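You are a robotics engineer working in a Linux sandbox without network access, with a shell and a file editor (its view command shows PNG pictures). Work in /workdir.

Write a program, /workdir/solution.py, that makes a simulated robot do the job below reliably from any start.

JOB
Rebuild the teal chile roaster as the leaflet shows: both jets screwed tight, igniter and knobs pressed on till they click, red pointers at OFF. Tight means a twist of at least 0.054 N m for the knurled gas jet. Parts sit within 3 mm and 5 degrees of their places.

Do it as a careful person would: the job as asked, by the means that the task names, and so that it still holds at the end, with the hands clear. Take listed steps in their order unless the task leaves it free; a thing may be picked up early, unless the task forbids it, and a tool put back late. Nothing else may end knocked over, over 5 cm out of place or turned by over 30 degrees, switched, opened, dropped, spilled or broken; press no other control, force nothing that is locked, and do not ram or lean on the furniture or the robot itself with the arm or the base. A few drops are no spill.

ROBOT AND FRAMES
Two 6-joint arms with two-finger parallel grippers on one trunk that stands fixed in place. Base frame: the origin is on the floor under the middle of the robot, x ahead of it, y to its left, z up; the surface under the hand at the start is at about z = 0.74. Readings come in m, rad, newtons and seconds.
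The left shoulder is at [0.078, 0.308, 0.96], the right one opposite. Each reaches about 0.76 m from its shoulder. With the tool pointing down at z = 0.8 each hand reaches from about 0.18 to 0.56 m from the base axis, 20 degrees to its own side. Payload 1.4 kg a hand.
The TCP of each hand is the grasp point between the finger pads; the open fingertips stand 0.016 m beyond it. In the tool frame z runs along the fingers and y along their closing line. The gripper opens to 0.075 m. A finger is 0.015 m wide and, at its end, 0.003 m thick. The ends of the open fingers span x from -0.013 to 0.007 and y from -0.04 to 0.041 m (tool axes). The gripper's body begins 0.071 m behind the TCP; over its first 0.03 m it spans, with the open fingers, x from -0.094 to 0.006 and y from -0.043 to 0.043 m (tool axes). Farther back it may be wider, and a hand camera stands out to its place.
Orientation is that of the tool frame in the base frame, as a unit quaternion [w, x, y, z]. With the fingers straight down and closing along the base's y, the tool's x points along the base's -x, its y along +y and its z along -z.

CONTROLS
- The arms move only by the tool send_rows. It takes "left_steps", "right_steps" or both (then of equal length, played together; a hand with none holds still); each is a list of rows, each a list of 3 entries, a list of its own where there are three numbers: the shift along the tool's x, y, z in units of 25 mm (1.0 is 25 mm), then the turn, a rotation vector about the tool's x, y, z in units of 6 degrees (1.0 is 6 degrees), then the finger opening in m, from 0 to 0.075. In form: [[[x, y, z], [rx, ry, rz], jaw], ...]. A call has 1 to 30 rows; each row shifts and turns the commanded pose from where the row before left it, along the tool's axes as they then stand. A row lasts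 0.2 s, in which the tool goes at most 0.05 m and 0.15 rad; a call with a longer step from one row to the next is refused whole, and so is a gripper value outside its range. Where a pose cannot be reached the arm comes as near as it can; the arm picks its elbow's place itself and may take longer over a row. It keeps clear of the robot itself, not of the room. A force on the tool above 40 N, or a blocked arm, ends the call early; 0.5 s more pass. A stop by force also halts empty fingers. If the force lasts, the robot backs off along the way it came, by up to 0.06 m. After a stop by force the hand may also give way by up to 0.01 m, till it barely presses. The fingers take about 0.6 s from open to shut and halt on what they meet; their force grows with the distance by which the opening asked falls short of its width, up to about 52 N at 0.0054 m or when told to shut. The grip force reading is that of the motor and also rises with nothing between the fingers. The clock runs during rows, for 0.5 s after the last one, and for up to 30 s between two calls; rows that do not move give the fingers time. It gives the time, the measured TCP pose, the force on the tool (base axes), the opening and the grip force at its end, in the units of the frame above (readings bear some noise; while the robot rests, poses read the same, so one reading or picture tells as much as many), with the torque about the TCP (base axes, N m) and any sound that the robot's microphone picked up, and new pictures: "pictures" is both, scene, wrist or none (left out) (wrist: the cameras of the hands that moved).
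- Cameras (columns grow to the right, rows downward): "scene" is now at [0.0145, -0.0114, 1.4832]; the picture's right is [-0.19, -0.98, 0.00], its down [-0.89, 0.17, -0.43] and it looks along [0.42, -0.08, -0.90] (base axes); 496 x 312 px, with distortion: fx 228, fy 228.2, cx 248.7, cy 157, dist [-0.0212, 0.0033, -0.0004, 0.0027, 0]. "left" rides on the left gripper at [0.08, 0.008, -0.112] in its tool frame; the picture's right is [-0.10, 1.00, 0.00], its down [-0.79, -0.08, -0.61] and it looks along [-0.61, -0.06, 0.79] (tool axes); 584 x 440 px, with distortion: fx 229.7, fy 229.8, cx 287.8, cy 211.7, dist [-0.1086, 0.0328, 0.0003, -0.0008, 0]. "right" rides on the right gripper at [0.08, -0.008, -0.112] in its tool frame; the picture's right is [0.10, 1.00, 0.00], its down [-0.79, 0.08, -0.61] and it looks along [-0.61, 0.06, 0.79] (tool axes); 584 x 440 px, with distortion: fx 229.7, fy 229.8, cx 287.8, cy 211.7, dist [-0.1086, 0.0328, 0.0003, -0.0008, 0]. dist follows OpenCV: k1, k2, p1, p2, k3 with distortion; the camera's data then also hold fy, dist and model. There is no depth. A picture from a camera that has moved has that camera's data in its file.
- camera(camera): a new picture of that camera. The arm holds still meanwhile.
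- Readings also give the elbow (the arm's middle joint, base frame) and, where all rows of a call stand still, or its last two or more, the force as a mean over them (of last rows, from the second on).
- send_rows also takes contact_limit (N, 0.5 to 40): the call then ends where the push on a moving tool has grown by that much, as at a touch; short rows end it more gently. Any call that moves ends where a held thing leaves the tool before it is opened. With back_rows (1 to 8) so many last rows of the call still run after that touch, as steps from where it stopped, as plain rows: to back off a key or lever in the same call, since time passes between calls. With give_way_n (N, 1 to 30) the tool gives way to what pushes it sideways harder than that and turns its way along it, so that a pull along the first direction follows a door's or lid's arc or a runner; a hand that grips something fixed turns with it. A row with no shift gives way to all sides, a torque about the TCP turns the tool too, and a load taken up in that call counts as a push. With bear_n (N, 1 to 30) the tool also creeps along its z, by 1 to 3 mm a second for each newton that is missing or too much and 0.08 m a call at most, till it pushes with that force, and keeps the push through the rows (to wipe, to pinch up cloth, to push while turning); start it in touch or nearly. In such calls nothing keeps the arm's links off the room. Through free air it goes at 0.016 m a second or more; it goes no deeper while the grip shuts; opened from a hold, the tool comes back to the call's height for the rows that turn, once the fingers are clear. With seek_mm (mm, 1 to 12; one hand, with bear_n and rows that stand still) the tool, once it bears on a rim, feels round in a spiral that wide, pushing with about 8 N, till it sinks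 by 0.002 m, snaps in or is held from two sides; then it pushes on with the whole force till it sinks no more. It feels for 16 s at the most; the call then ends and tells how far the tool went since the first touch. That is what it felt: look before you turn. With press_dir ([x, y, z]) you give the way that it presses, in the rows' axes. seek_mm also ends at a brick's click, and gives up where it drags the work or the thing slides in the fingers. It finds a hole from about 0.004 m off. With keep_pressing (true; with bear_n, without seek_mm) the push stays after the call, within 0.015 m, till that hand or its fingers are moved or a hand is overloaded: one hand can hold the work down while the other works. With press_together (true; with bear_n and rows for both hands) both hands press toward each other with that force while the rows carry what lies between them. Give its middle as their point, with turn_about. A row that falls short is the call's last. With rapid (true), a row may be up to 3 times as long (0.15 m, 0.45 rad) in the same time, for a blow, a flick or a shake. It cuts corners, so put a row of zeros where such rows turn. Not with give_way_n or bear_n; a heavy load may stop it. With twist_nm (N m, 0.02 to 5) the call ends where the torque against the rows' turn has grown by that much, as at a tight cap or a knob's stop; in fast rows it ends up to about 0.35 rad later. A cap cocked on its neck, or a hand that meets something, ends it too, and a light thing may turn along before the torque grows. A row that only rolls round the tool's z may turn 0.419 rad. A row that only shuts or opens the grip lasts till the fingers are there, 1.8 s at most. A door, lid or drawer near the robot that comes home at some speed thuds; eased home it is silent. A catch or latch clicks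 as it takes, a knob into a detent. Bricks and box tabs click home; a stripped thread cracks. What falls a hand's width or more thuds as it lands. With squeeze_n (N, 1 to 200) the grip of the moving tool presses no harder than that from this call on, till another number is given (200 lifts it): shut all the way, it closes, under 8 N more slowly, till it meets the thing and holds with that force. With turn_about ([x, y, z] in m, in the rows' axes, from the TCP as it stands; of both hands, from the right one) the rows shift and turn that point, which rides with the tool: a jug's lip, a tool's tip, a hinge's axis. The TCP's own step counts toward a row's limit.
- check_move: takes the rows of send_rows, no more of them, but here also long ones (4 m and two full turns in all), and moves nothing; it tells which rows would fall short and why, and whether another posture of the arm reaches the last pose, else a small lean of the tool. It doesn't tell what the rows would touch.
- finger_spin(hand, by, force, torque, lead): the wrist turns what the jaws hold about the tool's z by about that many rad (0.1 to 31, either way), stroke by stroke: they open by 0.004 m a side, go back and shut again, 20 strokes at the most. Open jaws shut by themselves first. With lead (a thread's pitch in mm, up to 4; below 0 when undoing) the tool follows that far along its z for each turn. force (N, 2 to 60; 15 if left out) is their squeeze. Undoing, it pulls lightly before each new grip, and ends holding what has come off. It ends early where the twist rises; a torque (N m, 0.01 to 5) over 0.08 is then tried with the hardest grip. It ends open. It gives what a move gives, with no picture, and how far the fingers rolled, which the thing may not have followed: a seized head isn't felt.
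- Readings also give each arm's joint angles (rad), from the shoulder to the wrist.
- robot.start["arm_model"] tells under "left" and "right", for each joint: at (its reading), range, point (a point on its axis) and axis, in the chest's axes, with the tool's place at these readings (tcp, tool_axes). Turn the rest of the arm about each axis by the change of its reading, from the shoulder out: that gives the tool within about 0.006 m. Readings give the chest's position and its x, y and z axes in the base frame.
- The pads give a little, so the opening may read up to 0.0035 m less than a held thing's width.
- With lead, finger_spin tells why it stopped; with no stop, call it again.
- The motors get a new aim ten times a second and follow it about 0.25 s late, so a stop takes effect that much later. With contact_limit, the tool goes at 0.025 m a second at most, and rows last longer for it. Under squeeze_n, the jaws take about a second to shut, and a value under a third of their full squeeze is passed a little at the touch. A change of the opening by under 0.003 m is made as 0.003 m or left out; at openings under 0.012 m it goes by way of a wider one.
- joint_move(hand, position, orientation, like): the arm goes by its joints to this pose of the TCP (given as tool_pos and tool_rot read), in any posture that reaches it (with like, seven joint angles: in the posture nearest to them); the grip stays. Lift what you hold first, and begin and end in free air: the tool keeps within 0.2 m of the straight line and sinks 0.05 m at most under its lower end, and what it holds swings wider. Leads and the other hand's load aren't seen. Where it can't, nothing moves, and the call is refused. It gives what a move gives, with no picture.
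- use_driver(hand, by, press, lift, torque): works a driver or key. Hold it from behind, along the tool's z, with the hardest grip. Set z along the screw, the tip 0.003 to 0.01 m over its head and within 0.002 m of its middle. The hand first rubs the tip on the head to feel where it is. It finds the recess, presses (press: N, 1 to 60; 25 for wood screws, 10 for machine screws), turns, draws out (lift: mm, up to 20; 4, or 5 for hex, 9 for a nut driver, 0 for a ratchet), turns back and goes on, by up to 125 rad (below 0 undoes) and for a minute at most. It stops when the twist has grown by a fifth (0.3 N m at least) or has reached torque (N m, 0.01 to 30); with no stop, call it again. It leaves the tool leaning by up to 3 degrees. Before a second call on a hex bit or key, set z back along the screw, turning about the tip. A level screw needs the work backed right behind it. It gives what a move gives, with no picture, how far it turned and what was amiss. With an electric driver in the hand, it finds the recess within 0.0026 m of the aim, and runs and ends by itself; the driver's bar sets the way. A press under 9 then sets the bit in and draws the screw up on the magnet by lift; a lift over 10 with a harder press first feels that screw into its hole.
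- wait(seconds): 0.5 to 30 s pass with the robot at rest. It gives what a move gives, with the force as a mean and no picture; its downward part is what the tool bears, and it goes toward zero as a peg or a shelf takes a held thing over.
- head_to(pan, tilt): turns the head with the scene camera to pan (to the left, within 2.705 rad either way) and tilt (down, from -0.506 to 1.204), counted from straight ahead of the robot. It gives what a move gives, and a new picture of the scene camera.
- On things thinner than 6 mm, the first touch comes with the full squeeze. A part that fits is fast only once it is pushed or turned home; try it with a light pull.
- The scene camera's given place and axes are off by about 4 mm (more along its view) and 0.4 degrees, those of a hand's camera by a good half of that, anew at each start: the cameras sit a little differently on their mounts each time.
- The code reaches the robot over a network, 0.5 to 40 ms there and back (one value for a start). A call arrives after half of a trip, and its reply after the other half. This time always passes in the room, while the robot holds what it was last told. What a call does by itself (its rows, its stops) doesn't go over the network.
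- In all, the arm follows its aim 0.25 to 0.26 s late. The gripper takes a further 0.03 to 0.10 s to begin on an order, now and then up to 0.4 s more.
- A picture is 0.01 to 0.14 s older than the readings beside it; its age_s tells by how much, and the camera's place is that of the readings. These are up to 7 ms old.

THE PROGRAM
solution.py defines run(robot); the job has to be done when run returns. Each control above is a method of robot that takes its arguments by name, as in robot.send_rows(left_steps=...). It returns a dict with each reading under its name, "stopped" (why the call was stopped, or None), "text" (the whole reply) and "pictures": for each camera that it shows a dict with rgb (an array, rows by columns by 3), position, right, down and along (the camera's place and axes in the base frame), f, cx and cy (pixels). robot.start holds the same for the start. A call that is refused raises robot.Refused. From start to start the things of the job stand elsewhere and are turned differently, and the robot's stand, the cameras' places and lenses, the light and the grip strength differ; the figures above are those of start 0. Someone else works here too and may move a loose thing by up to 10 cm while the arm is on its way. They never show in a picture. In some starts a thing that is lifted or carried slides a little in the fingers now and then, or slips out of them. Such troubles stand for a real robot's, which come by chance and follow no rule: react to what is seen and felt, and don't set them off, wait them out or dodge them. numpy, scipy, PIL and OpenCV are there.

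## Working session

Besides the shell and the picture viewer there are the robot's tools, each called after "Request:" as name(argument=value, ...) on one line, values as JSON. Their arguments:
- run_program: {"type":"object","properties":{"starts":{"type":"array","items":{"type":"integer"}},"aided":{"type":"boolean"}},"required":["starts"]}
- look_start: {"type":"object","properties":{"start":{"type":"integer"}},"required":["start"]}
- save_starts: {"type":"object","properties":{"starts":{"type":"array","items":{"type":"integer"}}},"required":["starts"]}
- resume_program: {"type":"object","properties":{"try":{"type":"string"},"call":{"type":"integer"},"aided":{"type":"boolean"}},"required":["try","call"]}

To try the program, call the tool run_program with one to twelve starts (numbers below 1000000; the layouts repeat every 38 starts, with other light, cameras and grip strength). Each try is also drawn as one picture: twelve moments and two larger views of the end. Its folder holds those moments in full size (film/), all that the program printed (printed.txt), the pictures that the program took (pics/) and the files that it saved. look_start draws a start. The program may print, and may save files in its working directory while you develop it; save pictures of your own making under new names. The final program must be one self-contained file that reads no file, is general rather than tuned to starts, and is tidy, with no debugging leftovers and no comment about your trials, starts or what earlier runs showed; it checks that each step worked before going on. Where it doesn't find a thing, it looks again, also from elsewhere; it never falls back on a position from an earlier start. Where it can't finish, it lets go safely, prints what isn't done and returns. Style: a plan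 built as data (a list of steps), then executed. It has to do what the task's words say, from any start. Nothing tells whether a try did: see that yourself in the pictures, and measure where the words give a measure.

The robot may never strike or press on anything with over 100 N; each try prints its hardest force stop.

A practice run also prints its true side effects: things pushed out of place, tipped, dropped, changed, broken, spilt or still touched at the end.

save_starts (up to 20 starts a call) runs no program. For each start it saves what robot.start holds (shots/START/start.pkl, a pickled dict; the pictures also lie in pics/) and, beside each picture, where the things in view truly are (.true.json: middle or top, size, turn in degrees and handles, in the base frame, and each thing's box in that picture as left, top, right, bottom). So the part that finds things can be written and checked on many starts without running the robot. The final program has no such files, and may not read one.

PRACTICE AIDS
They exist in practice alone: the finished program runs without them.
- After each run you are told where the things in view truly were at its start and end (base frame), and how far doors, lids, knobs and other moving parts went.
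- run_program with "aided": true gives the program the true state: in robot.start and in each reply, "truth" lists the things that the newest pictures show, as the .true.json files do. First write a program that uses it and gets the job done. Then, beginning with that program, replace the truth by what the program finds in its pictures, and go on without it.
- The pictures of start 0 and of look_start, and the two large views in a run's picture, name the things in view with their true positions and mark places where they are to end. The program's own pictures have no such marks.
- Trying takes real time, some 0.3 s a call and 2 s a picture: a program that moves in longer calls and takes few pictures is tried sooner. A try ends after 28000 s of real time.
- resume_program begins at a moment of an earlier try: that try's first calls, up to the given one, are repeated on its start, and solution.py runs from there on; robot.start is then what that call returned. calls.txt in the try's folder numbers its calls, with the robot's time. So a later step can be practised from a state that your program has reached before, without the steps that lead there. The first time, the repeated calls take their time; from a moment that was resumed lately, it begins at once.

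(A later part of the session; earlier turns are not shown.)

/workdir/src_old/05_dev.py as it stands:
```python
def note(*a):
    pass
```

```bash
cd /workdir; wc -l src/*; cat src/05_dev.py; cat src/10_geometry.py src/20_arm.py
```

```text
    4 src/05_dev.py
   89 src/10_geometry.py
   45 src/20_arm.py
  174 src/30_solids.py
  198 src/40_vision.py
   80 src/50_roaster.py
   59 src/51_hand.py
   87 src/52_models.py
  150 src/54_parts.py
   87 src/60_calibration.py
  185 src/70_arm.py
  316 src/80_bench.py
  112 src/82_route.py
  358 src/84_skills.py
   31 src/90_plan.py
   77 src/95_run.py
 2052 total
def note(*a, **k):
    pass


import itertools
from contextlib import suppress
from dataclasses import dataclass
from functools import cache, cached_property

import cv2
import numpy as np
from scipy.linalg import block_diag
from scipy.spatial import ConvexHull
from scipy.spatial.transform import Rotation


class Trouble(Exception):
    """A step did not work out."""


class Unseen(Trouble):
    """A thing is out of view."""


class Blocked(Trouble):
    """An arm does not get where it is sent."""


# ---------------------------------------------------------------- geometry
# Lengths are in mm, poses are 4 x 4 matrices, and a twist is a shift and a
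# rotation vector in base axes, taken about the pose's own origin.

def frame(p=(0, 0, 0), w=(0, 0, 0)):
    T = np.eye(4)
    T[:3, :3] = cv2.Rodrigues(np.array(w, float))[0]
    T[:3, 3] = p
    return T


def at(x, y, z, yaw=0.0):
    return frame((x, y, z), (0, 0, np.radians(yaw)))


def inv(T):
    return np.linalg.inv(T)


def carry(T, points):
    """Points as one pose, or each of many, carries them."""
    if T.ndim > 2:
        return points @ T[..., :3, :3].swapaxes(-1, -2) + T[..., None, :3, 3]
    return np.asarray(points, float) @ T[:3, :3].T + T[:3, 3]


def twist(A, B):
    """The twist that takes pose B to pose A."""
    turn = Rotation.from_matrix(A[:3, :3] @ B[:3, :3].T).as_rotvec()
    return np.r_[A[:3, 3] - B[:3, 3], turn]


def nudge(T, d):
    out = frame(w=d[3:]) @ T
    out[..., :3, 3] = T[..., :3, 3] + d[:3]
    return out


def raised(T, height):
    return at(0, 0, height) @ T


def yaw_of(T):
    return np.degrees(np.arctan2(T[1, 0] - T[0, 1], T[0, 0] + T[1, 1]))


def tilt_of(T):
    return np.degrees(np.arccos(np.clip(abs(T[..., 2, 2]), 0, 1)))


def wrap(angle, period=360.0):
    return (angle + period / 2) % period - period / 2


def norm(v):
    return np.linalg.norm(v, axis=-1)


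def hand_pose(p, yaw=0.0, lean=0.0, side=0.0):
    """Fingers down at p, turned by yaw, their tips leaning ahead and to the left."""
    down = np.diag([-1.0, 1, -1, 1])
    return (at(*p, yaw) @ frame(w=(np.radians(side), 0, 0))
            @ frame(w=(0, -np.radians(lean), 0)) @ down)


# -------------------------------------------------------------- kinematics

SHOULDER = {"left": np.array([60.0, 300, 960]), "right": np.array([60.0, -300, 960])}
LINKS = (0.0, 20.0, 264.0, 252.2, 73.9, 0.0)    # along x, before each joint
AXES = np.eye(3)[[2, 1, 1, 1, 2, 0]]
FLANGE = frame((166.4, 0, -44), (0, np.pi / 2, 0))
LOW = np.array([-2.0, -3.0, 0.25, -1.29, -1.5, -2.05])
HIGH = np.array([2.0, 0.45, 2.7, 1.77, 1.5, 2.05])
STIFFNESS = np.array([80e3, 80e3, 80e3, 10e3, 10e3, 10e3])    # N mm / rad


def forward(side, q):
    """Tool pose and Jacobian at the joint angles q."""
    T = frame(SHOULDER[side])
    points, axes = [], []
    for link, axis, angle in zip(LINKS, AXES, q):
        T = T @ frame((link, 0, 0), axis * angle)
        points.append(T[:3, 3])
        axes.append(T[:3, :3] @ axis)
    T = T @ FLANGE
    return T, np.vstack([np.cross(axes, T[:3, 3] - points).T, np.transpose(axes)])


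def inverse(side, T, least_bend=0.0):
    """Joint angles for one pose or many.

    A pose that would stretch the elbow beyond least_bend is drawn in toward
    the shoulder at the same height."""
    x, z = T[..., :3, 0], T[..., :3, 2]
    w = T[..., :3, 3] - FLANGE[0, 3] * z + FLANGE[2, 3] * x - SHOULDER[side]
    swing = np.arctan2(w[..., 1], w[..., 0])
    out = np.stack([np.cos(swing), np.sin(swing), 0 * swing], -1)
    down = np.arctan2(-z[..., 2], (z * out).sum(-1))
    aside = np.arcsin(np.clip(np.cross(out, z)[..., 2], -1, 1))
    k = np.sin(down)[..., None] * out + np.cos(down)[..., None] * [0, 0, 1]
    roll = np.arctan2((x * np.cross(k, z)).sum(-1), -(x * k).sum(-1))
    a, b = LINKS[2:4]
    r = norm(w[..., :2]) - LINKS[1] - LINKS[4] * np.cos(down)
    h = w[..., 2] + LINKS[4] * np.sin(down)
    r = np.minimum(r, np.sqrt(np.maximum(a * a + b * b + 2 * a * b * np.cos(least_bend) - h * h, 1)))
    bend = np.arccos(np.clip((r * r + h * h - a * a - b * b) / (2 * a * b), -1, 1))
    lift = -np.arctan2(h, r) - np.arctan2(b * np.sin(bend), a + b * np.cos(bend))
    return np.stack([swing, lift, bend, down - lift - bend, aside, roll], -1)
```

```bash
cd /workdir; cat src/30_solids.py src/40_vision.py src/50_roaster.py src/51_hand.py
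```

```text
# ------------------------------------------------------------------ solids
# A shape is a list of tubes and convex hulls, and a body is a shape and its pose.
# Each solid gives its edges as rows of (point, tangent), points on its surface
# and in its core, its footprint, and the distance at which rays enter it.

def segment(a, b, step):
    a, b = np.array(a, float), np.array(b, float)
    count = max(1, round(norm(b - a) / step))
    share = (np.arange(count)[:, None] + 0.5) / count
    return np.hstack([a + share * (b - a), np.tile((b - a) / norm(b - a), (count, 1))])


def circle(centre, radius, step):
    count = max(8, round(2 * np.pi * radius / step))
    a = (np.arange(count) + 0.5) * 2 * np.pi / count
    c, s, zero = np.cos(a), np.sin(a), 0 * a
    return np.hstack([centre + radius * np.c_[c, s, zero], np.c_[-s, c, zero]])


def outline(corners, step):
    return np.vstack([segment(a, b, step) for a, b in zip(corners, np.roll(corners, -1, 0))])


def carry_edges(T, edges):
    return np.hstack([carry(T, edges[:, :3]), edges[:, 3:6] @ T[:3, :3].T, edges[:, 6:]])


def shadow(points):
    return points[ConvexHull(points[:, :2]).vertices]


class Tube:
    def __init__(self, colour, outer, z0, z1, inner=0.0, pose=np.eye(4)):
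        self.colour, self.outer, self.inner = colour, outer, inner
        self.z0, self.z1, self.pose, self.back = z0, z1, pose, inv(pose)

    def rims(self, step):
        return [circle((0, 0, z), r, step) for r in (self.outer, self.inner) if r
                for z in (self.z0, self.z1)]

    def points(self, step):
        return carry(self.pose, np.vstack(self.rims(step))[:, :3])

    def core(self):
        radius = (self.outer + self.inner) / 2
        heights = np.interp([0.25, 0.5, 0.75], (0, 1), (self.z0, self.z1))
        return carry(self.pose, np.vstack([circle((0, 0, z), radius, 10) for z in heights])[:, :3])

    def footprint(self, pose):
        """The outline from above, and that of the hole if there is one."""
        rims = [carry(pose @ self.pose, rim[:, :3]) for rim in self.rims(3)]
        return [shadow(np.vstack(rims[:2]))] + rims[3:]

    def edges(self, eye, step):
        eye = carry(self.back, eye)
        edges = self.rims(step)
        if norm(eye[:2]) > self.outer:
            half = np.arccos(self.outer / norm(eye[:2]))
            for a in np.arctan2(eye[1], eye[0]) + np.array([half, -half]):
                x, y = self.outer * np.cos(a), self.outer * np.sin(a)
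                edges.append(segment((x, y, self.z0), (x, y, self.z1), step))
        return carry_edges(self.pose, np.vstack(edges))

    def entry(self, eye, rays):
        o, d = carry(self.back, eye), rays @ self.back[:3, :3].T + 1e-9
        a, b = (d[:, :2] ** 2).sum(1), d[:, :2] @ o[:2]

        def within(radius):
            half = np.sqrt(np.maximum(b * b - a * (o[:2] @ o[:2] - radius ** 2), 0))
            return (-b - half) / a, (-b + half) / a

        t0, t1 = (self.z0 - o[2]) / d[:, 2], (self.z1 - o[2]) / d[:, 2]
        enter, leave = within(self.outer)
        enter = np.maximum(enter, np.minimum(t0, t1))
        leave = np.minimum(leave, np.maximum(t0, t1))
        bore_in, bore_out = within(self.inner)
        enter = np.where((enter > bore_in) & (enter < bore_out), bore_out, enter)
        return np.where((enter < leave) & (enter > 0), enter, np.inf)


class Hull:
    def __init__(self, colour, corners):
        self.colour = colour
        hull = ConvexHull(corners)
        self.planes = np.unique(hull.equations.round(6), axis=0)
        self.creases = [hull.points[np.delete(face, k)]
                        for i, face in enumerate(hull.simplices)
                        for k, j in enumerate(hull.neighbors[i])
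                        if i < j and hull.equations[i, :3] @ hull.equations[j, :3] < 0.999]
        self.corners = hull.points[hull.vertices]

    def points(self, step):
        lines = [segment(a, b, step)[:, :3] for a, b in itertools.combinations(self.corners, 2)
                 if (self.planes @ np.r_[(a + b) / 2, 1]).max() > -0.01]
        points = np.vstack([self.corners, *lines])
        _, kept = np.unique((points / step).round(), axis=0, return_index=True)
        return np.vstack([self.corners, points[kept]])

    def core(self):
        middle = self.corners.mean(0)
        points = self.points(np.ptp(self.corners, axis=0).max() / 4) - middle
        return np.vstack([middle + 0.4 * points[::2], middle + 0.85 * points])

    def footprint(self, pose):
        return [shadow(carry(pose, self.corners))]

    def edges(self, eye, step):
        return np.vstack([segment(a, b, step) for a, b in self.creases])

    def entry(self, eye, rays):
        rate = rays @ self.planes[:, :3].T + 1e-12
        t = -(self.planes[:, :3] @ eye + self.planes[:, 3]) / rate
        enter = np.where(rate < 0, t, -np.inf).max(1)
        leave = np.where(rate > 0, t, np.inf).min(1)
        return np.where((enter < leave) & (enter > 0), enter, np.inf)


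def box(colour, xs, ys, zs, pose=np.eye(4)):
    return Hull(colour, carry(pose, list(itertools.product(xs, ys, zs))))


def points_on(shape, step):
    return np.vstack([solid.points(step) for solid in shape])


def cast(bodies, eye, rays):
    """Distance and colour of what each ray meets first among these bodies."""
    depth, colour = np.full(len(rays), np.inf), np.full(len(rays), NOTHING)
    for shape, pose in bodies:
        origin, local = carry(inv(pose), eye), rays @ pose[:3, :3]
        for solid in shape:
            t = solid.entry(origin, local)
            colour[t < depth] = solid.colour
            depth = np.minimum(depth, t)
    return depth, colour


def paint(image, outlines, value, corner, step=1.0):
    """Fill a footprint in an image whose rows run along x and columns along y."""
    cells = [((points[:, :2] - corner) / step * 16)[:, ::-1].round().astype(np.int32)
             for points in outlines]
    return cv2.fillPoly(image, cells, value, shift=4)


TABLE = 740.0


class Relief:
    """The height of everything known, on a grid of one mm."""

    CORNER, SIZE = np.array([0, -800]), np.array([1000, 1600])

    def __init__(self, bodies):
        self.maps = {0: np.full(self.SIZE, TABLE, np.float32)}
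        layers = [(carry(pose, solid.points(30))[:, 2].max(), solid.footprint(pose))
                  for shape, pose in bodies for solid in shape]
        for top, outlines in sorted(layers, key=lambda layer: layer[0]):
            paint(self.maps[0], outlines, max(TABLE, top), self.CORNER)

    def height(self, points, margin=0):
        """The greatest height within a margin around each point."""
        if margin not in self.maps:
            kernel = cv2.getStructuringElement(cv2.MORPH_ELLIPSE if margin < 10 else cv2.MORPH_RECT,
                                               (2 * margin + 1,) * 2)
            self.maps[margin] = cv2.dilate(self.maps[0], kernel)
        cells = np.clip(points[..., :2] - self.CORNER + 0.5, 0, self.SIZE - 1).astype(int)
        return self.maps[margin][cells[..., 0], cells[..., 1]]

    def clearance(self, poses, points, margin):
        """By how much the points stay above everything, at one pose or at each of many."""
        points = carry(poses, points)
        return (points[..., 2] - self.height(points, margin)).min(-1)


# ------------------------------------------------------------------ vision

# Colours of solids. Where two meet, the edge is told by the first of them.
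RED, BRASS, WHITE, BLACK, METAL, TEAL, WOOD, FINGER, NOTHING = range(9)
TABLE_GREEN = np.array([106, 128, 110], np.float32)


def ramp(x, low, high):
    return np.clip((x - low) / (high - low), 0, 1)


def camera_pose(picture):
    T = frame(1000 * np.array(picture["position"]))
    axes = np.transpose([picture["right"], picture["down"], picture["along"]])
    T[:3, :3] = Rotation.from_matrix(axes).as_matrix()
    return T


class Shot:
    """A picture, its camera's pose, and the known bodies that may hide things in it."""

    def __init__(self, picture, pose, bodies=()):
        self.rgb, self.pose, self.bodies = picture["rgb"], pose, list(bodies)
        self.focal = np.array([picture["f"], picture.get("fy", picture["f"])])
        self.centre = np.array([picture["cx"], picture["cy"]])
        self.dist = np.array(picture.get("dist", np.zeros(5)), float)
        self.bands, self.likeness = colour_maps(self.rgb)
        self.landmarks = []    # those that were made out in it

    @property
    def eye(self):
        return self.pose[:3, 3]

    def project(self, points):
        Y = (np.asarray(points, float) - self.eye) @ self.pose[:3, :3]
        depth = np.maximum(Y[..., 2], 0.3 * norm(Y))
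        x, y = Y[..., 0] / depth, Y[..., 1] / depth
        r2 = x * x + y * y
        k1, k2, p1, p2, k3 = self.dist
        gain = 1 + r2 * (k1 + r2 * (k2 + r2 * k3))
        u = x * gain + 2 * p1 * x * y + p2 * (r2 + 2 * x * x)
        v = y * gain + 2 * p2 * x * y + p1 * (r2 + 2 * y * y)
        return np.stack([u, v], -1) * self.focal + self.centre

    def rays(self, pixels):
        flat = ((np.asarray(pixels, float) - self.centre) / self.focal).reshape(-1, 1, 2)
        flat = cv2.undistortPoints(flat, np.eye(3), self.dist)[:, 0]
        rays = np.c_[flat, np.ones(len(flat))] @ self.pose[:3, :3].T
        return rays / norm(rays)[:, None]

    def inside(self, pixels, border=3):
        size = np.array(self.rgb.shape[1::-1])
        return ((pixels >= border) & (pixels < size - border)).all(-1)

    def sample(self, image, pixels):
        """Values of an image at a two-dimensional array of pixel positions."""
        return np.concatenate([cv2.remap(image, np.float32(pixels[k:k + 30000]), None, cv2.INTER_LINEAR,
                                         borderMode=cv2.BORDER_REPLICATE)
                               for k in range(0, len(pixels), 30000)])

    def others(self, shape):
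        return [body for body in self.bodies if body[0] is not shape]

    def sees(self, points, shape, pose=None, slack=1.0):
        """Which points on a shape lie in the picture, unhidden. Given its pose, it hides some itself."""
        bodies = self.others(shape) + ([] if pose is None else [(shape, pose)])
        rays = points - self.eye
        depth, _ = cast(bodies, self.eye, rays / norm(rays)[:, None])
        return self.inside(self.project(points)) & (depth > norm(rays) - slack)

    @cached_property
    def unhidden(self):
        """An image that is 1 where the hand is out of the way."""
        pixels = np.mgrid[2:self.rgb.shape[1]:4, 2:self.rgb.shape[0]:4].T
        _, colour = cast(self.bodies[:1], self.eye, self.rays(pixels))
        free = cv2.erode(np.float32(colour != FINGER).reshape(pixels.shape[:2]), np.ones((3, 3)))
        return cv2.resize(free, self.rgb.shape[1::-1])

    def blank(self, bodies):
        """Take the colours of known bodies out, so that nothing else is found in them."""
        for shape, pose in bodies:
            for solid in shape:
                rim = cv2.convexHull(np.int32(self.project(carry(pose, solid.points(10))).round()))
                cv2.fillConvexPoly(self.likeness[solid.colour], rim, 0)
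                cv2.polylines(self.likeness[solid.colour], [rim], True, 0, 4)

    def likeness_at(self, colour, points):
        """How like a colour a two-dimensional array of points looks, and which are in view."""
        pixels = self.project(points)
        seen = self.sample(self.unhidden, pixels) * self.inside(pixels)
        return self.sample(self.likeness[colour], pixels) * seen, seen


def colour_maps(rgb):
    """For each colour, a band in which it stands out and each pixel's likeness to it."""
    rgb = cv2.GaussianBlur(rgb.astype(np.float32), (0, 0), 0.7)
    r, g, b = cv2.split(rgb)
    table = rgb[(g > 1.1 * r) & (g < 1.5 * r) & (g > 1.02 * b)]
    r, g, b = cv2.split(rgb * TABLE_GREEN / np.median([*table[::20], *[TABLE_GREEN] * 50], 0))
    level = (r + g + b) / 3 + 12
    red, yellow = (r - g) / level, (r + 0.5 * g - 1.5 * b) / (1.5 * level)
    teal, light, pale = (g + b - 2 * r) / (2 * level), np.log(level / 127), np.log((b + 12) / 122)
    tint = np.hypot(2 * red, yellow)
    bands = {RED: red / 2, BRASS: yellow, WHITE: pale, BLACK: -light, METAL: -tint,
             TEAL: teal, WOOD: red}
    grey = ramp(red, -0.125, -0.07) * ramp(tint, 0.42, 0.28)
    likeness = {RED: ramp(red, 0.3, 0.6), BRASS: ramp(yellow, 0.52, 0.68),
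                WHITE: grey * ramp(tint, 0.33, 0.22) * ramp(light, -0.5, -0.1),
                BLACK: grey * ramp(light, -0.3, -0.6),
                METAL: grey * ramp(light, -0.9, -0.5), TEAL: ramp(teal, 0.35, 0.55),
                WOOD: ramp(red, 0.03, 0.12)}
    return np.dstack([bands[colour] for colour in range(FINGER)]), likeness


def edge_normals(shot, edges):
    """Pixel positions of edge points, and unit vectors toward the edges' left."""
    pixels = shot.project(edges[:, :3])
    along = shot.project(edges[:, :3] + 0.1 * edges[:, 3:6]) - pixels
    along /= norm(along)[:, None] + 1e-12
    return pixels, np.c_[along[:, 1], -along[:, 0]]


def edge_profiles(shot, image, pixels, normals, reach):
    """The image across each edge point, in half pixels, smoothed along the edge."""
    steps = np.arange(-reach - 2, reach + 2.01, 0.5)
    across = pixels[:, None] + steps[:, None] * normals[:, None]
    along = 0.8 * np.c_[-normals[:, 1], normals[:, 0]][:, None]
    return sum(shot.sample(image, across + k * along) for k in (-1, 0, 1)) / 3


def best_peaks(response, reach):
    """Offset in pixels and weight of the best peak near the middle of each row."""
    steps = 0.5 * (np.arange(response.shape[1]) - (response.shape[1] - 1) / 2)
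    middle = response[:, 1:-1]
    peaks = (middle >= response[:, :-2]) & (middle > response[:, 2:])
    merit = np.where(peaks, middle * np.exp(-(steps[1:-1] / reach) ** 2), 0)
    rows, best = np.arange(len(response)), merit.argmax(1) + 1
    before, peak, after = (response[rows, best + k] for k in (-1, 0, 1))
    found = merit.max(1) > 0
    offset = steps[best] + 0.25 * (before - after) / np.minimum(before - 2 * peak + after, -1e-9)
    return np.where(found, offset, 0), np.where(found, ramp(peak, 0, 0.15) ** 2, 0)


@dataclass
class Fit:
    pose: np.ndarray
    score: float           # the share of the model's edges that were found in place
    count: int             # how many of its edge points were in view
    information: np.ndarray


def fit_edges(shot, model, guess, spread, reaches, start=None):
    """Move a model from a guess, or from another start, until its edges lie on the picture's.

    spread is the covariance of the guess, and reaches are the distances in
    pixels over which edges are looked for, round by round. Blur may swell or
    shrink the whole outline a little, which is fitted along with the pose."""
    pose, prior = guess if start is None else start, block_diag(inv(spread), model.swell ** -2)
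    for reach in reaches:
        try:
            points, pixels, normals, offset, weight = model.measure(shot, pose, reach)
        except Unseen:
            return Fit(guess, 0.0, 0, 0 * spread)
        shifts = np.stack([((shot.project(points + 0.1 * e) - pixels) * normals).sum(1) / 0.1
                           for e in np.eye(3)], 1)
        J = np.c_[shifts, np.cross(points - pose[:3, 3], shifts), np.ones(len(points))]
        step, pull = np.zeros(7), prior @ np.r_[twist(pose, guess), 0]
        for k in range(6):
            scale = max(0.6, 0.6 * reach * 0.7 ** k)
            robust = weight / (1 + ((offset - J @ step) / scale) ** 2) ** 2
            information = J.T @ (J * robust[:, None])
            step = np.linalg.solve(information + prior, J.T @ (robust * offset) - pull)
        pose = nudge(pose, step[:6])
    score = weight[abs(offset - J @ step) < 1].sum() / max(20, len(weight))
    information -= np.outer(information[6], information[6]) / (information + prior)[6, 6]
    return Fit(pose, score, len(weight), information[:6, :6])


def spread(shift, height, tilt, turn):
    """Covariance of a pose from its deviations in mm and degrees."""
    return np.diag(np.r_[shift, shift, height, np.radians([tilt, tilt, turn])] ** 2)


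def grid(centre, reach, step):
    """Points at height zero, in rows along x and columns along y."""
    xs, ys = (np.arange(-r, r + 1e-6, s) for r, s in np.broadcast(np.broadcast_to(reach, 2), step))
    return np.dstack(np.meshgrid(centre[0] + xs, centre[1] + ys, 0.0, indexing="ij"))


def best_apart(places, scores, apart, count):
    """Indices of the best scores whose places lie apart from each other."""
    scores, chosen = scores.copy(), []
    while len(chosen) < count and scores.max() > -np.inf:
        chosen.append(scores.argmax())
        scores[norm(places - places[chosen[-1]]) < apart] = -np.inf
    return chosen


# ------------------------------------------------------------- the roaster
# Its frame: origin in the middle of the burner on the top face, x toward the
# back, y to the left of someone who stands at the knobs.

STUDS = [(0.0, 22.3), (0.0, -22.3)]
SOCKET = (-75.1, 0.0)
STEMS = [(-139.8, 56.0), (-139.8, -56.0)]
SLOT_ANGLES = (45, 135, 225, 315)


class Roaster:
    name, level, swell = "roaster", 800.0, 0.001
    body = [box(TEAL, (-175, 110), (-125, 125), (-54, -1)),
            box(METAL, (-99, 104), (-118, 118), (-2, -0.7))]
    fittings = ([Tube(METAL, 45, 0, 6.6, 40.2), Tube(METAL, 9.4, 0, 8.7, pose=at(*SOCKET, 0))]
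                + [Tube(BRASS, 3, 0, 9, pose=at(*p, 0)) for p in STUDS]
                + [Tube(BRASS, 3, 0, 17, pose=at(*p, 0)) for p in STEMS]
                + [box(METAL, (86, 117), (-7.5, 7.5), (0, 16.3), at(0, 0, 0, a))
                   for a in SLOT_ANGLES])
    shape = body + fittings

    def __init__(self):
        """Rows of point, tangent, band, order (1 a step, 2 a line) and sign."""
        def oblong(x0, x1, half, z, step):
            return outline(np.array([(x0, -half, z), (x1, -half, z),
                                     (x1, half, z), (x0, half, z)]), step)

        plain, dark, paint = (BLACK, 1, 0), (BLACK, 1, 1), (BLACK, 2, -1)
        marks = [(oblong(-99.2, 104.3, 118.1, -0.7, 6), (TEAL, 1, -1)),
                 (circle((0, 0, 6.6), 45.1, 6), plain), (circle((0, 0, 6.6), 40.2, 5), plain),
                 (circle((*SOCKET, 8.7), 2.8, 2), dark), (circle((*SOCKET, 8.7), 9.4, 4), plain)]
        marks += [(carry_edges(at(0, 0, 0, a), oblong(89.6, 113.7, 3.75, 16.3, 3)), dark)
                  for a in SLOT_ANGLES]
        strokes = [(-2.1, 37.6, 7.1, 37.6), (-2.1, 31, 7.1, 31), (-2.1, 26, 7.1, 26),
                   (2.5, 35.8, 2.5, 32.8), (-0.6, -25.5, 5.2, -25.5), (-0.6, -26.5, -0.6, -30.5),
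                   (27.9, 0.6, 34.3, 0.6), (34.3, -0.4, 34.3, -3.9),
                   (27.9, -6.4, 34.3, -6.4), (34.3, -7.4, 34.3, -10.9)]
        lettering = np.vstack([segment((a, b, 0), (c, d, 0), 2.5) for a, b, c, d in strokes]
                              + [circle((2.3, -35, 0), 2.9, 3), circle((31.1, 7.1, 0), 3.2, 3)])
        for stem in STEMS:
            marks += [(circle((*stem, 0.3), 6.9, 3), (BRASS, 1, 1)),
                      (carry_edges(at(*stem, 0), lettering), paint)]
        self.edges = np.vstack([np.c_[rows, np.tile(kind, (len(rows), 1))] for rows, kind in marks])

    def measure(self, shot, pose, reach):
        edges = carry_edges(pose, self.edges)
        edges = edges[shot.sees(edges[:, :3], self.shape, pose, slack=3)]
        if len(edges) < 10:
            raise Unseen("the roaster is out of view")
        pixels, normals = edge_normals(shot, edges)
        band, order, sign = edges[:, 6].astype(int), edges[:, 7:8], edges[:, 8:9]
        profile = edge_profiles(shot, shot.bands, pixels, normals, reach)
        profile = profile[np.arange(len(edges)), :, band]
        response = np.where(order == 1, profile[:, 5:-1] - profile[:, 1:-5],
                            profile[:, 3:-3] - (profile[:, 6:] + profile[:, :-6]) / 2)
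        response = np.where(sign == 0, abs(response), response * sign)
        return edges[:, :3], pixels, normals, *best_peaks(response, reach)

    def candidates(self, shot, guess, reach, step, turns, count):
        """The poses around a guess at which the teal in the picture fits best."""
        offsets, poses, scores = grid((0, 0), reach, step).reshape(-1, 3), [], []
        for turn in turns:
            pose = guess @ at(0, 0, 0, turn)
            points = carry(pose, grid((-32, 0), (216, 180), 12).reshape(-1, 3))
            points = points[shot.sees(points, self.shape, pose, slack=40)]
            if len(points) == 0:
                raise Unseen("the roaster is out of view")
            rays = (points - shot.eye) / norm(points - shot.eye)[:, None]
            depth, colour = cast([(self.body, pose)], shot.eye, rays)
            points[colour != NOTHING] = (shot.eye + rays * depth[:, None])[colour != NOTHING]
            teal, _ = shot.likeness_at(TEAL, points + offsets[:, None])
            scores.append(teal @ np.where(colour == TEAL, 1.0, -0.7) / max(1, (colour == TEAL).sum()))
            poses += [frame(offset) @ pose for offset in offsets]
        scores, poses = np.concatenate(scores), np.array(poses)
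        return poses[best_apart(poses[:, :3, 3], scores, 2 * step, count)]


ROASTER = Roaster()


# ------------------------------------------------------------- the gripper

FINGER_FACES = ([(6.5, 16), (-3, 15.5), (-12, 7), (-18, 0), (-34, -20), (6.5, -20)],    # x, z
                [(6.5, -20), (-34, -20), (-60, -40), (-100, -57), (-100, -66), (7, -66)])
HAND_BODY = [box(FINGER, (-100, 7), (-45, 45), (-101, -66)),
             box(FINGER, (-76, -12), (-32, 32), (-200, -101))]
CAMERA_BODY = [box(FINGER, (62, 93), (-26, 26), (-138, -100))]
HAND_CORNERS = np.array([(x, sign * y, z) for sign in (1, -1) for x, y, z in (
    (5, 22, 16), (-12, 25, 7), (-34, 31, -20), (6, 31, -20), (-60, 36, -40), (-100, 45, -57),
    (7, 45, -66), (-100, 45, -101), (93, 26, -100), (93, 26, -138))])
PADS = at(1.5, 0, 12.5)    # where the fingertips hold small things


def finger_part(face, opening):
    corners = np.array([(x, opening / 2 + y, z) for x, z in face
                        for y in (0, np.interp(-z, (-16, 20, 66), (2.5, 11, 24)))])
    return [Hull(FINGER, corners * (1, sign, 1)) for sign in (1, -1)]


@cache
def hand_shape(opening):
    """The gripper in the tool frame, without its camera."""
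    return [solid for face in FINGER_FACES for solid in finger_part(face, opening)] + HAND_BODY


@cache
def hand_points(opening):
    """Points on the two fingertips, and on the rest of the hand."""
    shape = hand_shape(opening)
    return points_on(shape[:2], 5), points_on(shape[2:] + CAMERA_BODY, 18)


def pinch(point, yaw, lean=0.0):
    """The hand pose whose fingertips straddle an upright line and just reach down to a point."""
    rise = 3.5 * np.cos(np.radians(lean)) + 5 * abs(np.sin(np.radians(lean)))
    return hand_pose(np.add(point, (0, 0, rise)), yaw, lean) @ inv(PADS)


class Fingers:
    """The outline of both fingers as their own camera sees it."""

    RIM = np.array([(-34, 0, -25), (-25.1, 0, -12), (-17.8, 0, 0), (-11.6, 0, 7), (-7.2, 0, 12),
                    (-2.9, 0, 15), (4.2, 0.9, 16), (6.2, 2.2, 16), (5, 3.7, 14), (5, 4.8, 8),
                    (5, 6.2, 0), (5, 8.6, -12), (5, 12.2, -20), (5, 16.3, -30), (5, 20.6, -40)])

    swell = 0.001

    def __init__(self, opening):
        rims = [(self.RIM + (0, opening / 2, 0)) * (1, sign, 1) for sign in (1, -1)]
        self.edges = np.vstack([segment(a, b, 2.5) for rim in rims for a, b in zip(rim, rim[1:])])

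    def measure(self, shot, pose, reach):
        edges = carry_edges(pose, self.edges)
        pixels, normals = edge_normals(shot, edges)
        profile = edge_profiles(shot, np.exp(-shot.bands[..., BLACK] / 2), pixels, normals, reach)
        response = 2 * abs(profile[:, 5:-1] - profile[:, 1:-5]) / profile.mean(1, keepdims=True)
        return edges[:, :3], pixels, normals, *best_peaks(response, reach)
```

```bash
cd /workdir; cat src/52_models.py src/54_parts.py src/60_calibration.py
```

```text
# ------------------------------------------------- finding things in pictures

def halo(solid, attitude=np.eye(4)):
    """Points around a solid, where its colour should have ended."""
    points = carry(attitude, solid.points(5))
    low, size = points.min(0), np.ptp(points, axis=0)
    rim = outline(shadow(points) * (1, 1, 0), size.max() / 6)
    margin = 3 + 0.3 * size[2] + 0.05 * size[:2].min()
    return rim[:, :3] + margin * np.cross(rim[:, 3:], (0, 0, 1)) + (0, 0, low[2] + size[2] / 2)


class Model:
    """A shape to look for. Its first solid is the one that tells most."""

    swell = 0.5    # pixels

    def __init__(self, name, shape):
        self.name, self.shape = name, shape
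        self.cores = {}
        for colour in dict.fromkeys(solid.colour for solid in shape):
            points = np.vstack([solid.core() for solid in shape if solid.colour == colour])
            self.cores[colour] = np.random.default_rng(0).permutation(points)[:60]

    def measure(self, shot, pose, reach):
        """Points on the outline, and how far and how clearly the picture shows it beside them."""
        eye, own, others = carry(inv(pose), shot.eye), [(self.shape, pose)], shot.others(self.shape)
        step = 2.5 * norm(eye) / shot.focal[0]
        edges = carry_edges(pose, np.vstack([solid.edges(eye, step) for solid in self.shape]))
        edges = edges[shot.sees(edges[:, :3], self.shape, pose, slack=0.2)]
        if len(edges) < 6:
            raise Unseen(f"the {self.name} is out of view")
        pixels, normals = edge_normals(shot, edges)
        left, right = (cast(own, shot.eye, shot.rays(pixels + k * normals))[1] for k in (1, -1))
        outward, inside = normals * np.where(left < right, -1, 1)[:, None], np.minimum(left, right)
        behind = cast(own + others, shot.eye, shot.rays(pixels + 2 * outward))[1]
        keep = (left != right) & ~((inside == BLACK) & np.isin(behind, (BLACK, FINGER)))
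        if keep.sum() < 6:
            raise Unseen(f"the {self.name} is hidden")
        edges, pixels, outward, inside, behind = (a[keep] for a in (edges, pixels, outward, inside, behind))
        profile = edge_profiles(shot, shot.bands, pixels, outward, reach)
        rise = profile[:, 5:-1] - profile[:, 1:-5]
        response = np.where(behind < inside, 1, -1)[:, None] * rise[np.arange(len(edges)), :,
                                                                     np.minimum(inside, behind)]
        return edges[:, :3], pixels, outward, *best_peaks(response + 0.3 * abs(rise[..., BLACK]), reach)

    def likeness(self, shot, attitude, places=np.zeros((1, 3))):
        """How well the colours in a picture suit this attitude at each of many places."""
        def share(colour, points):
            like, seen = shot.likeness_at(colour, places[:, None] + points)
            return like.sum(1) / np.maximum(seen.sum(1), 0.6 * len(points))

        first, *others = (share(colour, carry(attitude, points))
                          for colour, points in self.cores.items())
        return first + 0.3 * sum(others) - share(self.shape[0].colour, halo(self.shape[0], attitude))

    def guesses(self, shot, attitudes, places, count):
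        """The likeliest poses among these attitudes at these places."""
        colour, poses, scores = self.shape[0].colour, [], []
        for attitude in attitudes:
            probes = places[:, None] + carry(attitude, self.cores[colour][:8])
            likely = places[shot.likeness_at(colour, probes)[0].mean(1) > 0.25]
            if len(likely):
                scores.append(self.likeness(shot, attitude, likely))
                poses.append(attitude + np.pad(likely[..., None], ((0, 0), (0, 1), (3, 0))))
        if not poses:
            return []
        scores, poses = np.concatenate(scores), np.concatenate(poses)
        apart = 4 + 0.15 * np.ptp(self.cores[colour], axis=0).max()
        return [poses[k] for k in best_apart(poses[:, :3, 3], scores, apart, count) if scores[k] > 0.4]


class Landmark(Model):
    """A wooden thing that lies on the table and helps to calibrate the arms."""

    level = TABLE

    def candidates(self, shot, guess, reach, step, turns, count):
        places = grid(guess[:2, 3], reach, step).reshape(-1, 3) + (0, 0, TABLE)
        return self.guesses(shot, [at(0, 0, 0, yaw_of(guess) + a) for a in turns], places, count)


BOARD = Landmark("board", [box(WOOD, (-150, 150), (-137.5, 137.5), (0, 6))])
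STAND = Landmark("stand", [box(WOOD, (-42.5, 42.5), (-135, 135), (0, 22))])
# Other people's things lie to the left of the board: low ones first, then tall ones.
KEEP_OUT = [box(WOOD, (-190, 250), (141, 400), (0, 45)), box(WOOD, (-190, 250), (177, 400), (0, 195))]


# --------------------------------------------------------------- the parts
# A part's frame has its origin under its middle, as it sits on the roaster.

ROUND = 15    # a round part is taken to look the same after every turn of so many degrees
ALONG_X = frame(w=(0, np.pi / 2, 0))
LEANS = range(-20, 56, 5)
CLEAR = {BLACK: 0.3, RED: 0.1, WOOD: 0.22}    # the contrast at which a mark is taken to be seen


@dataclass(eq=False)
class Grip:
    poses: np.ndarray    # of the hand, in the part's frame
    width: float
    opening: int
    squeeze: int = 200
    risk: float = 0.0    # what it costs on top, if the hold is poor

    def fits(self, width):
        return abs(width - self.width) < 3.5


def pinches(point, yaws=(0,), leans=LEANS):
    return np.array([pinch(point, yaw, lean) for yaw in yaws for lean in leans])


def table_pinches(rest, places, yaws, leans, gap=1.7):
    """Grasps on a part that lies so, with the fingertips just off the table."""
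    return inv(rest) @ np.vstack([pinches((x, y, gap), yaws, leans) for x, y in places])


def plate(corners):
    """A black piece that stands in the x-z plane."""
    return Hull(BLACK, [(x, y, z) for x, z in corners for y in (-3.65, 3.65)])


def lying(radius, middle):
    return at(-middle, 0, radius) @ ALONG_X


def headings(rest, period, step):
    """The distinct attitudes of a part that rests so and, upright, has this symmetry."""
    return [at(0, 0, 0, yaw) @ rest for yaw in range(0, period if abs(rest[2, 2]) > 0.9 else 360, step)]


@dataclass(eq=False)
class Kind(Model):
    name: str
    shape: list
    grips: list
    lift: float                 # so far above its seat, it is clear of it
    count: int = 1
    weight: float = 0.0         # N
    symmetry: int = ROUND
    marks: int = 0              # so many of its last solids tell how it is turned
    play: float = 2.0           # so far off its seat, it still goes in
    rim: float = 5.0            # so far above its seat it rests if it does not
    enough: float = 1.2         # how much outline and colour together prove it to be there
    rests: tuple = (np.eye(4),)    # the ways in which it lies on flat ground
    homes: tuple = ()           # its places in the stand
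    spare_turns: tuple = ()     # turns at which a seat can hold it between two grasps

    def __post_init__(self):
        super().__init__(self.name, self.shape)
        self.turns = np.array([at(0, 0, 0, yaw) for yaw in range(0, 360, self.symmetry)])
        self.surface = points_on(self.shape, 6)
        self.radius = int(norm(self.surface[:, :2]).max())
        self.lean = 2.5 + 150 / norm(self.surface).max()    # so aslant it may seem on its seat

    def best_turn(self, shot, pose):
        """The pose turned about the part's own axis to where its marks stand out, and whether they do."""
        poses = pose @ np.array([at(0, 0, 0, yaw) for yaw in np.arange(-0.5, 0.5, 1 / 180) * self.symmetry])
        contrast = np.zeros(len(poses))
        for mark in self.shape[len(self.shape) - self.marks:]:
            inside, around = (shot.sample(shot.bands, shot.project(carry(poses, points)))[..., mark.colour]
                              for points in (mark.core(), halo(mark)))
            contrast += np.maximum(0, inside.mean(1) - np.percentile(around, 80, axis=1)) / CLEAR[mark.colour]
        return (poses[contrast.argmax()], True) if contrast.max() > 1 else (pose, not self.marks)

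    def rest_like(self, pose):
        """The way of lying that this pose comes close to, if any."""
        return next((rest for rest in self.rests if rest[2, :3] @ pose[2, :3] > 0.87), None)

    def in_view(self, shot, pose, pixels=0):
        """Whether a picture shows most of the part, and at least so large."""
        points = carry(pose, self.surface)
        return (norm(pose[:3, 3] - shot.eye) < 420 and np.ptp(shot.project(points), axis=0).max() > pixels
                and shot.sees(points, self.shape).mean() > 0.62)


@dataclass(eq=False)
class Part:
    kind: Kind
    pose: np.ndarray


UPRIGHT, ROLLED, FALLEN = np.eye(4), lying(7.3, 6), lying(6, 19)
FLAT = [at(0, 38 * sign, 3.65) @ frame(w=(sign * np.pi / 2, 0, 0)) for sign in (1, -1)]
JET = Kind(
    "gas jet", [Tube(BRASS, 7.6, -0.5, 11.5), Tube(BRASS, 3.1, 11.5, 15.8)],
    [Grip(pinches((0, 0, 3.5)), 13.7, 25, 25),
     Grip(table_pinches(ROLLED, [(0, 0)], (0, 180), range(-30, 56, 5), 3.5), 13.7, 25, 25, risk=20)],
    lift=9, count=2, play=1.5, rests=[UPRIGHT, ROLLED], homes=[at(x, 110, 22) for x in (-23, 23)])
IGNITER = Kind(
    "igniter", [Tube(WHITE, 6.3, 10, 29), Tube(WHITE, 2.9, 29, 31.5), Tube(BRASS, 2.7, 0, 10)],
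    [Grip(table_pinches(FALLEN, [(-3, y) for y in (-2, 0, 2)], (75, 90, 105, 255, 270, 285), (0, 20, 40)),
          31.5, 42, 25),
     Grip(table_pinches(FALLEN, [(x, 0) for x in (-5, 0, 6)], (0, 180), range(-30, 56, 5)), 10.6, 19, 40),
     Grip(pinches((0, 0, 14), leans=range(-45, 56, 5)), 10.6, 26, 40)],
    lift=11, play=1.5, rim=6, rests=[UPRIGHT, FALLEN], homes=[at(0, 60, 13)])
BURNER = Kind(
    "burner body", [Tube(METAL, 56.6, 18, 24), Tube(METAL, 49.9, 0, 18), Tube(METAL, 35, 24, 28, 31),
                    Tube(METAL, 14.5, 24, 37), Tube(METAL, 9.5, 37, 43),
                    *(Tube(BLACK, 3.1, 24, 24.3, pose=at(0, y, 0)) for y in (22, -22))],
    [Grip(pinches((0, 0, 26), range(0, 180, 10)), 28.6, 44),
     Grip(pinches((0, 0, 38.5), range(0, 180, 10), range(60, 80, 4)), 18.5, 36)], lift=20, weight=2.3, symmetry=180, marks=2)
LARGE_RING = Kind(
    "large flame ring", [Tube(BRASS, 56.6, -0.5, 13.5, 37.2)],
    [Grip(pinches((0, 46.6, 5.5), (0, 180)), 19.2, 34)], lift=10, weight=4.0)
LARGE_COVER = Kind(
    "large flame cover", [Tube(BLACK, 60, 7.6, 9.8, 30), Tube(BLACK, 35, 0, 7.6, 32)],
    [Grip(pinches((0, 45, 3), (0, 180)), 30.2, 44)], lift=10, weight=2.5)
SMALL_RING = Kind(
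    "small flame ring", [Tube(BRASS, 19.1, 0.4, 15.1, 12.3)],
    [Grip(pinches((0, 0, 4)), 35.8, 46)], lift=12, weight=0.8, rim=6)
SMALL_COVER = Kind(
    "small flame cover", [Tube(BLACK, 22, 8, 12.6), Tube(BLACK, 9.5, 0, 8)],
    [Grip(pinches((0, 0, 3)), 42.6, 56)], lift=11, weight=0.8, rim=6)
SUPPORT = Kind(
    "pan support", [plate([(-11.5, 0), (11.5, 0), (11.5, 69.5), (-11.5, 69.5)]),
                    plate([(11.5, 48), (20.5, 58), (20.5, 69.5), (11.5, 69.5)]),
                    plate([(20.5, 58), (50, 64), (50, 69.5), (20.5, 69.5)]),
                    plate([(-11.5, 69.5), (-4, 69.5), (-4, 77), (-11.5, 77)])],
    [Grip(pinches((0, 0, 24), leans=range(-30, 46, 5)), 7.6, 24),
     Grip(np.vstack([table_pinches(rest, [(0, 0)], (90, 270), range(-30, 56, 5)) for rest in FLAT]),
          23, 36, risk=20)],
    lift=20, count=4, weight=0.6, symmetry=360, play=1.8, rim=16, rests=FLAT,
    homes=[at(0, y, 6) for y in (11, -29, -69, -109)], spare_turns=(0, 180))
KNOB = Kind(
    "gas knob", [Tube(WHITE, 19.8, 0, 13.5), box(WHITE, (-17.7, 17.7), (-5.5, 5.5), (13.5, 27.5)),
                 box(RED, (2.5, 15.5), (-1.5, 1.5), (27.5, 27.8))],
    [Grip(pinches((0, 0, 4), range(0, 360, 15)), 38.6, 54), Grip(pinches((0, 0, 16), (0, 180)), 10.9, 28)],
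    lift=18, count=2, weight=0.3, symmetry=360, marks=1, rim=14)
SCREEN = Kind(
    "roasting screen", [Tube(METAL, 100, 0, 7, 93), Tube(WOOD, 9.3, 112, 171, pose=at(0, 0, 26) @ ALONG_X)],
    [Grip(np.array([hand_pose((123, 0, 26), yaw, lean, side) for yaw in (0, 180)
                    for lean in range(-10, 31, 10) for side in range(-45, 46, 9)]), 19.0, 44)],
    lift=14, weight=2.3, symmetry=360, marks=1, rim=40, enough=1.6, spare_turns=(90, 180, 270))
KINDS = (SCREEN, LARGE_COVER, LARGE_RING, BURNER, SUPPORT, SMALL_COVER, KNOB, SMALL_RING, IGNITER, JET)


# ------------------------------------------------------------- calibration

LANDMARKS = (ROASTER, BOARD, STAND)


class Calibration:
    """A Kalman filter over the errors of both arms' readings and the landmarks' places.

    An arm's errors are joint offsets, a shift of its base, a shift and a turn of
    its tool, and a local rest that fades as the arm moves on."""

    LOCAL = np.r_[0.9, 0.9, 0.9, np.radians([0.4, 0.4, 0.2])]
    ARM = np.r_[np.radians([0.5, 0.5, 0.7, 3.5, 2.2, 2.8]), 4, 4, 5, 2, 2, 4, [0.007] * 3, LOCAL]
    STATES = dict(zip(("left", "right", *LANDMARKS), np.split(np.arange(51), (21, 42, 45, 48))))

    def __init__(self):
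        self.state, self.covariance, self.last_q = np.zeros(51), np.zeros((51, 51)), {}
        for side in SHOULDER:
            # In the usual working posture, the base's shift makes up for the offsets.
            factors = np.eye(21)
            factors[6:9, :6] = -forward(side, np.array([0, -0.9, 1.2, 1.27, 0, 0]))[1][:3]
            factors *= self.ARM
            self.covariance[np.ix_(*[self.STATES[side]] * 2)] = factors @ factors.T

    def place(self, landmark):
        x, y, yaw = self.state[self.STATES[landmark]]
        return at(x, y, landmark.level, np.degrees(yaw))

    def put(self, landmark, pose, shift, turn):
        """Start again from this pose of a landmark, good to so many mm and degrees."""
        states = self.STATES[landmark]
        self.state[states] = *pose[:2, 3], np.radians(yaw_of(pose))
        self.covariance[states, :] = self.covariance[:, states] = 0
        self.doubt(landmark, shift, turn)

    def doubt(self, landmark, shift, turn):
        states = self.STATES[landmark]
        self.covariance[states, states] += np.array([shift, shift, np.radians(turn)]) ** 2

    def errors(self, side):
        offsets, shift, tool, local = np.split(self.state[self.STATES[side]], (6, 9, 15))
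        return offsets, frame(tool[:3], tool[3:]), local + np.r_[shift, 0, 0, 0]

    def pose(self, side, q):
        """Where the hand truly is at these readings of the joints."""
        offsets, tool, rest = self.errors(side)
        return nudge(forward(side, q + offsets)[0] @ tool, rest)

    def angles(self, side, poses, least_bend):
        offsets, tool, rest = self.errors(side)
        return inverse(side, nudge(poses, -rest) @ inv(tool), least_bend) - offsets

    def moved_to(self, side, q):
        """Let the local error fade. A nearly straight arm's readings count for little."""
        keep = np.exp(-norm(q - self.last_q.get(side, q + 9)) / 0.5)
        local = self.STATES[side][-6:]
        self.state[local] *= keep
        self.covariance[local, :] *= keep
        self.covariance[:, local] *= keep
        size = self.LOCAL * (1 + np.array([8, 8, 8, 2, 2, 2]) * ramp(q[2], 0.85, 0.25) ** 2)
        self.covariance[local, local] += (1 - keep ** 2) * size ** 2
        self.last_q[side] = q

    def sensitivity(self, side, q, point, landmark=None):
        """How the twist by which a thing at this point seems off depends on the state."""
        T, J = forward(side, q + self.errors(side)[0])
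        lever = np.eye(6)
        lever[:3, 3:] = np.cross(np.eye(3), point - T[:3, 3]).T
        H = np.zeros((6, 51))
        H[:, self.STATES[side]] = -lever @ np.hstack(
            [J, np.eye(6, 3), np.kron(np.eye(2), T[:3, :3]), np.eye(6)])
        if landmark:
            H[[0, 1, 5], self.STATES[landmark]] = 1
        return H

    def spread(self, H):
        return H @ self.covariance @ H.T + spread(0.3, 0.3, 0.1, 0.1)

    def update(self, H, seen, information):
        """Take in the twist by which a landmark seemed off its expected pose."""
        noise = inv(information + 1e-3 * inv(self.spread(H))) + spread(0.1, 0.1, 0.03, 0.03)
        gain = self.covariance @ H.T @ inv(H @ self.covariance @ H.T + noise)
        self.state += gain @ seen
        self.covariance -= gain @ H @ self.covariance
        self.covariance = (self.covariance + self.covariance.T) / 2
```

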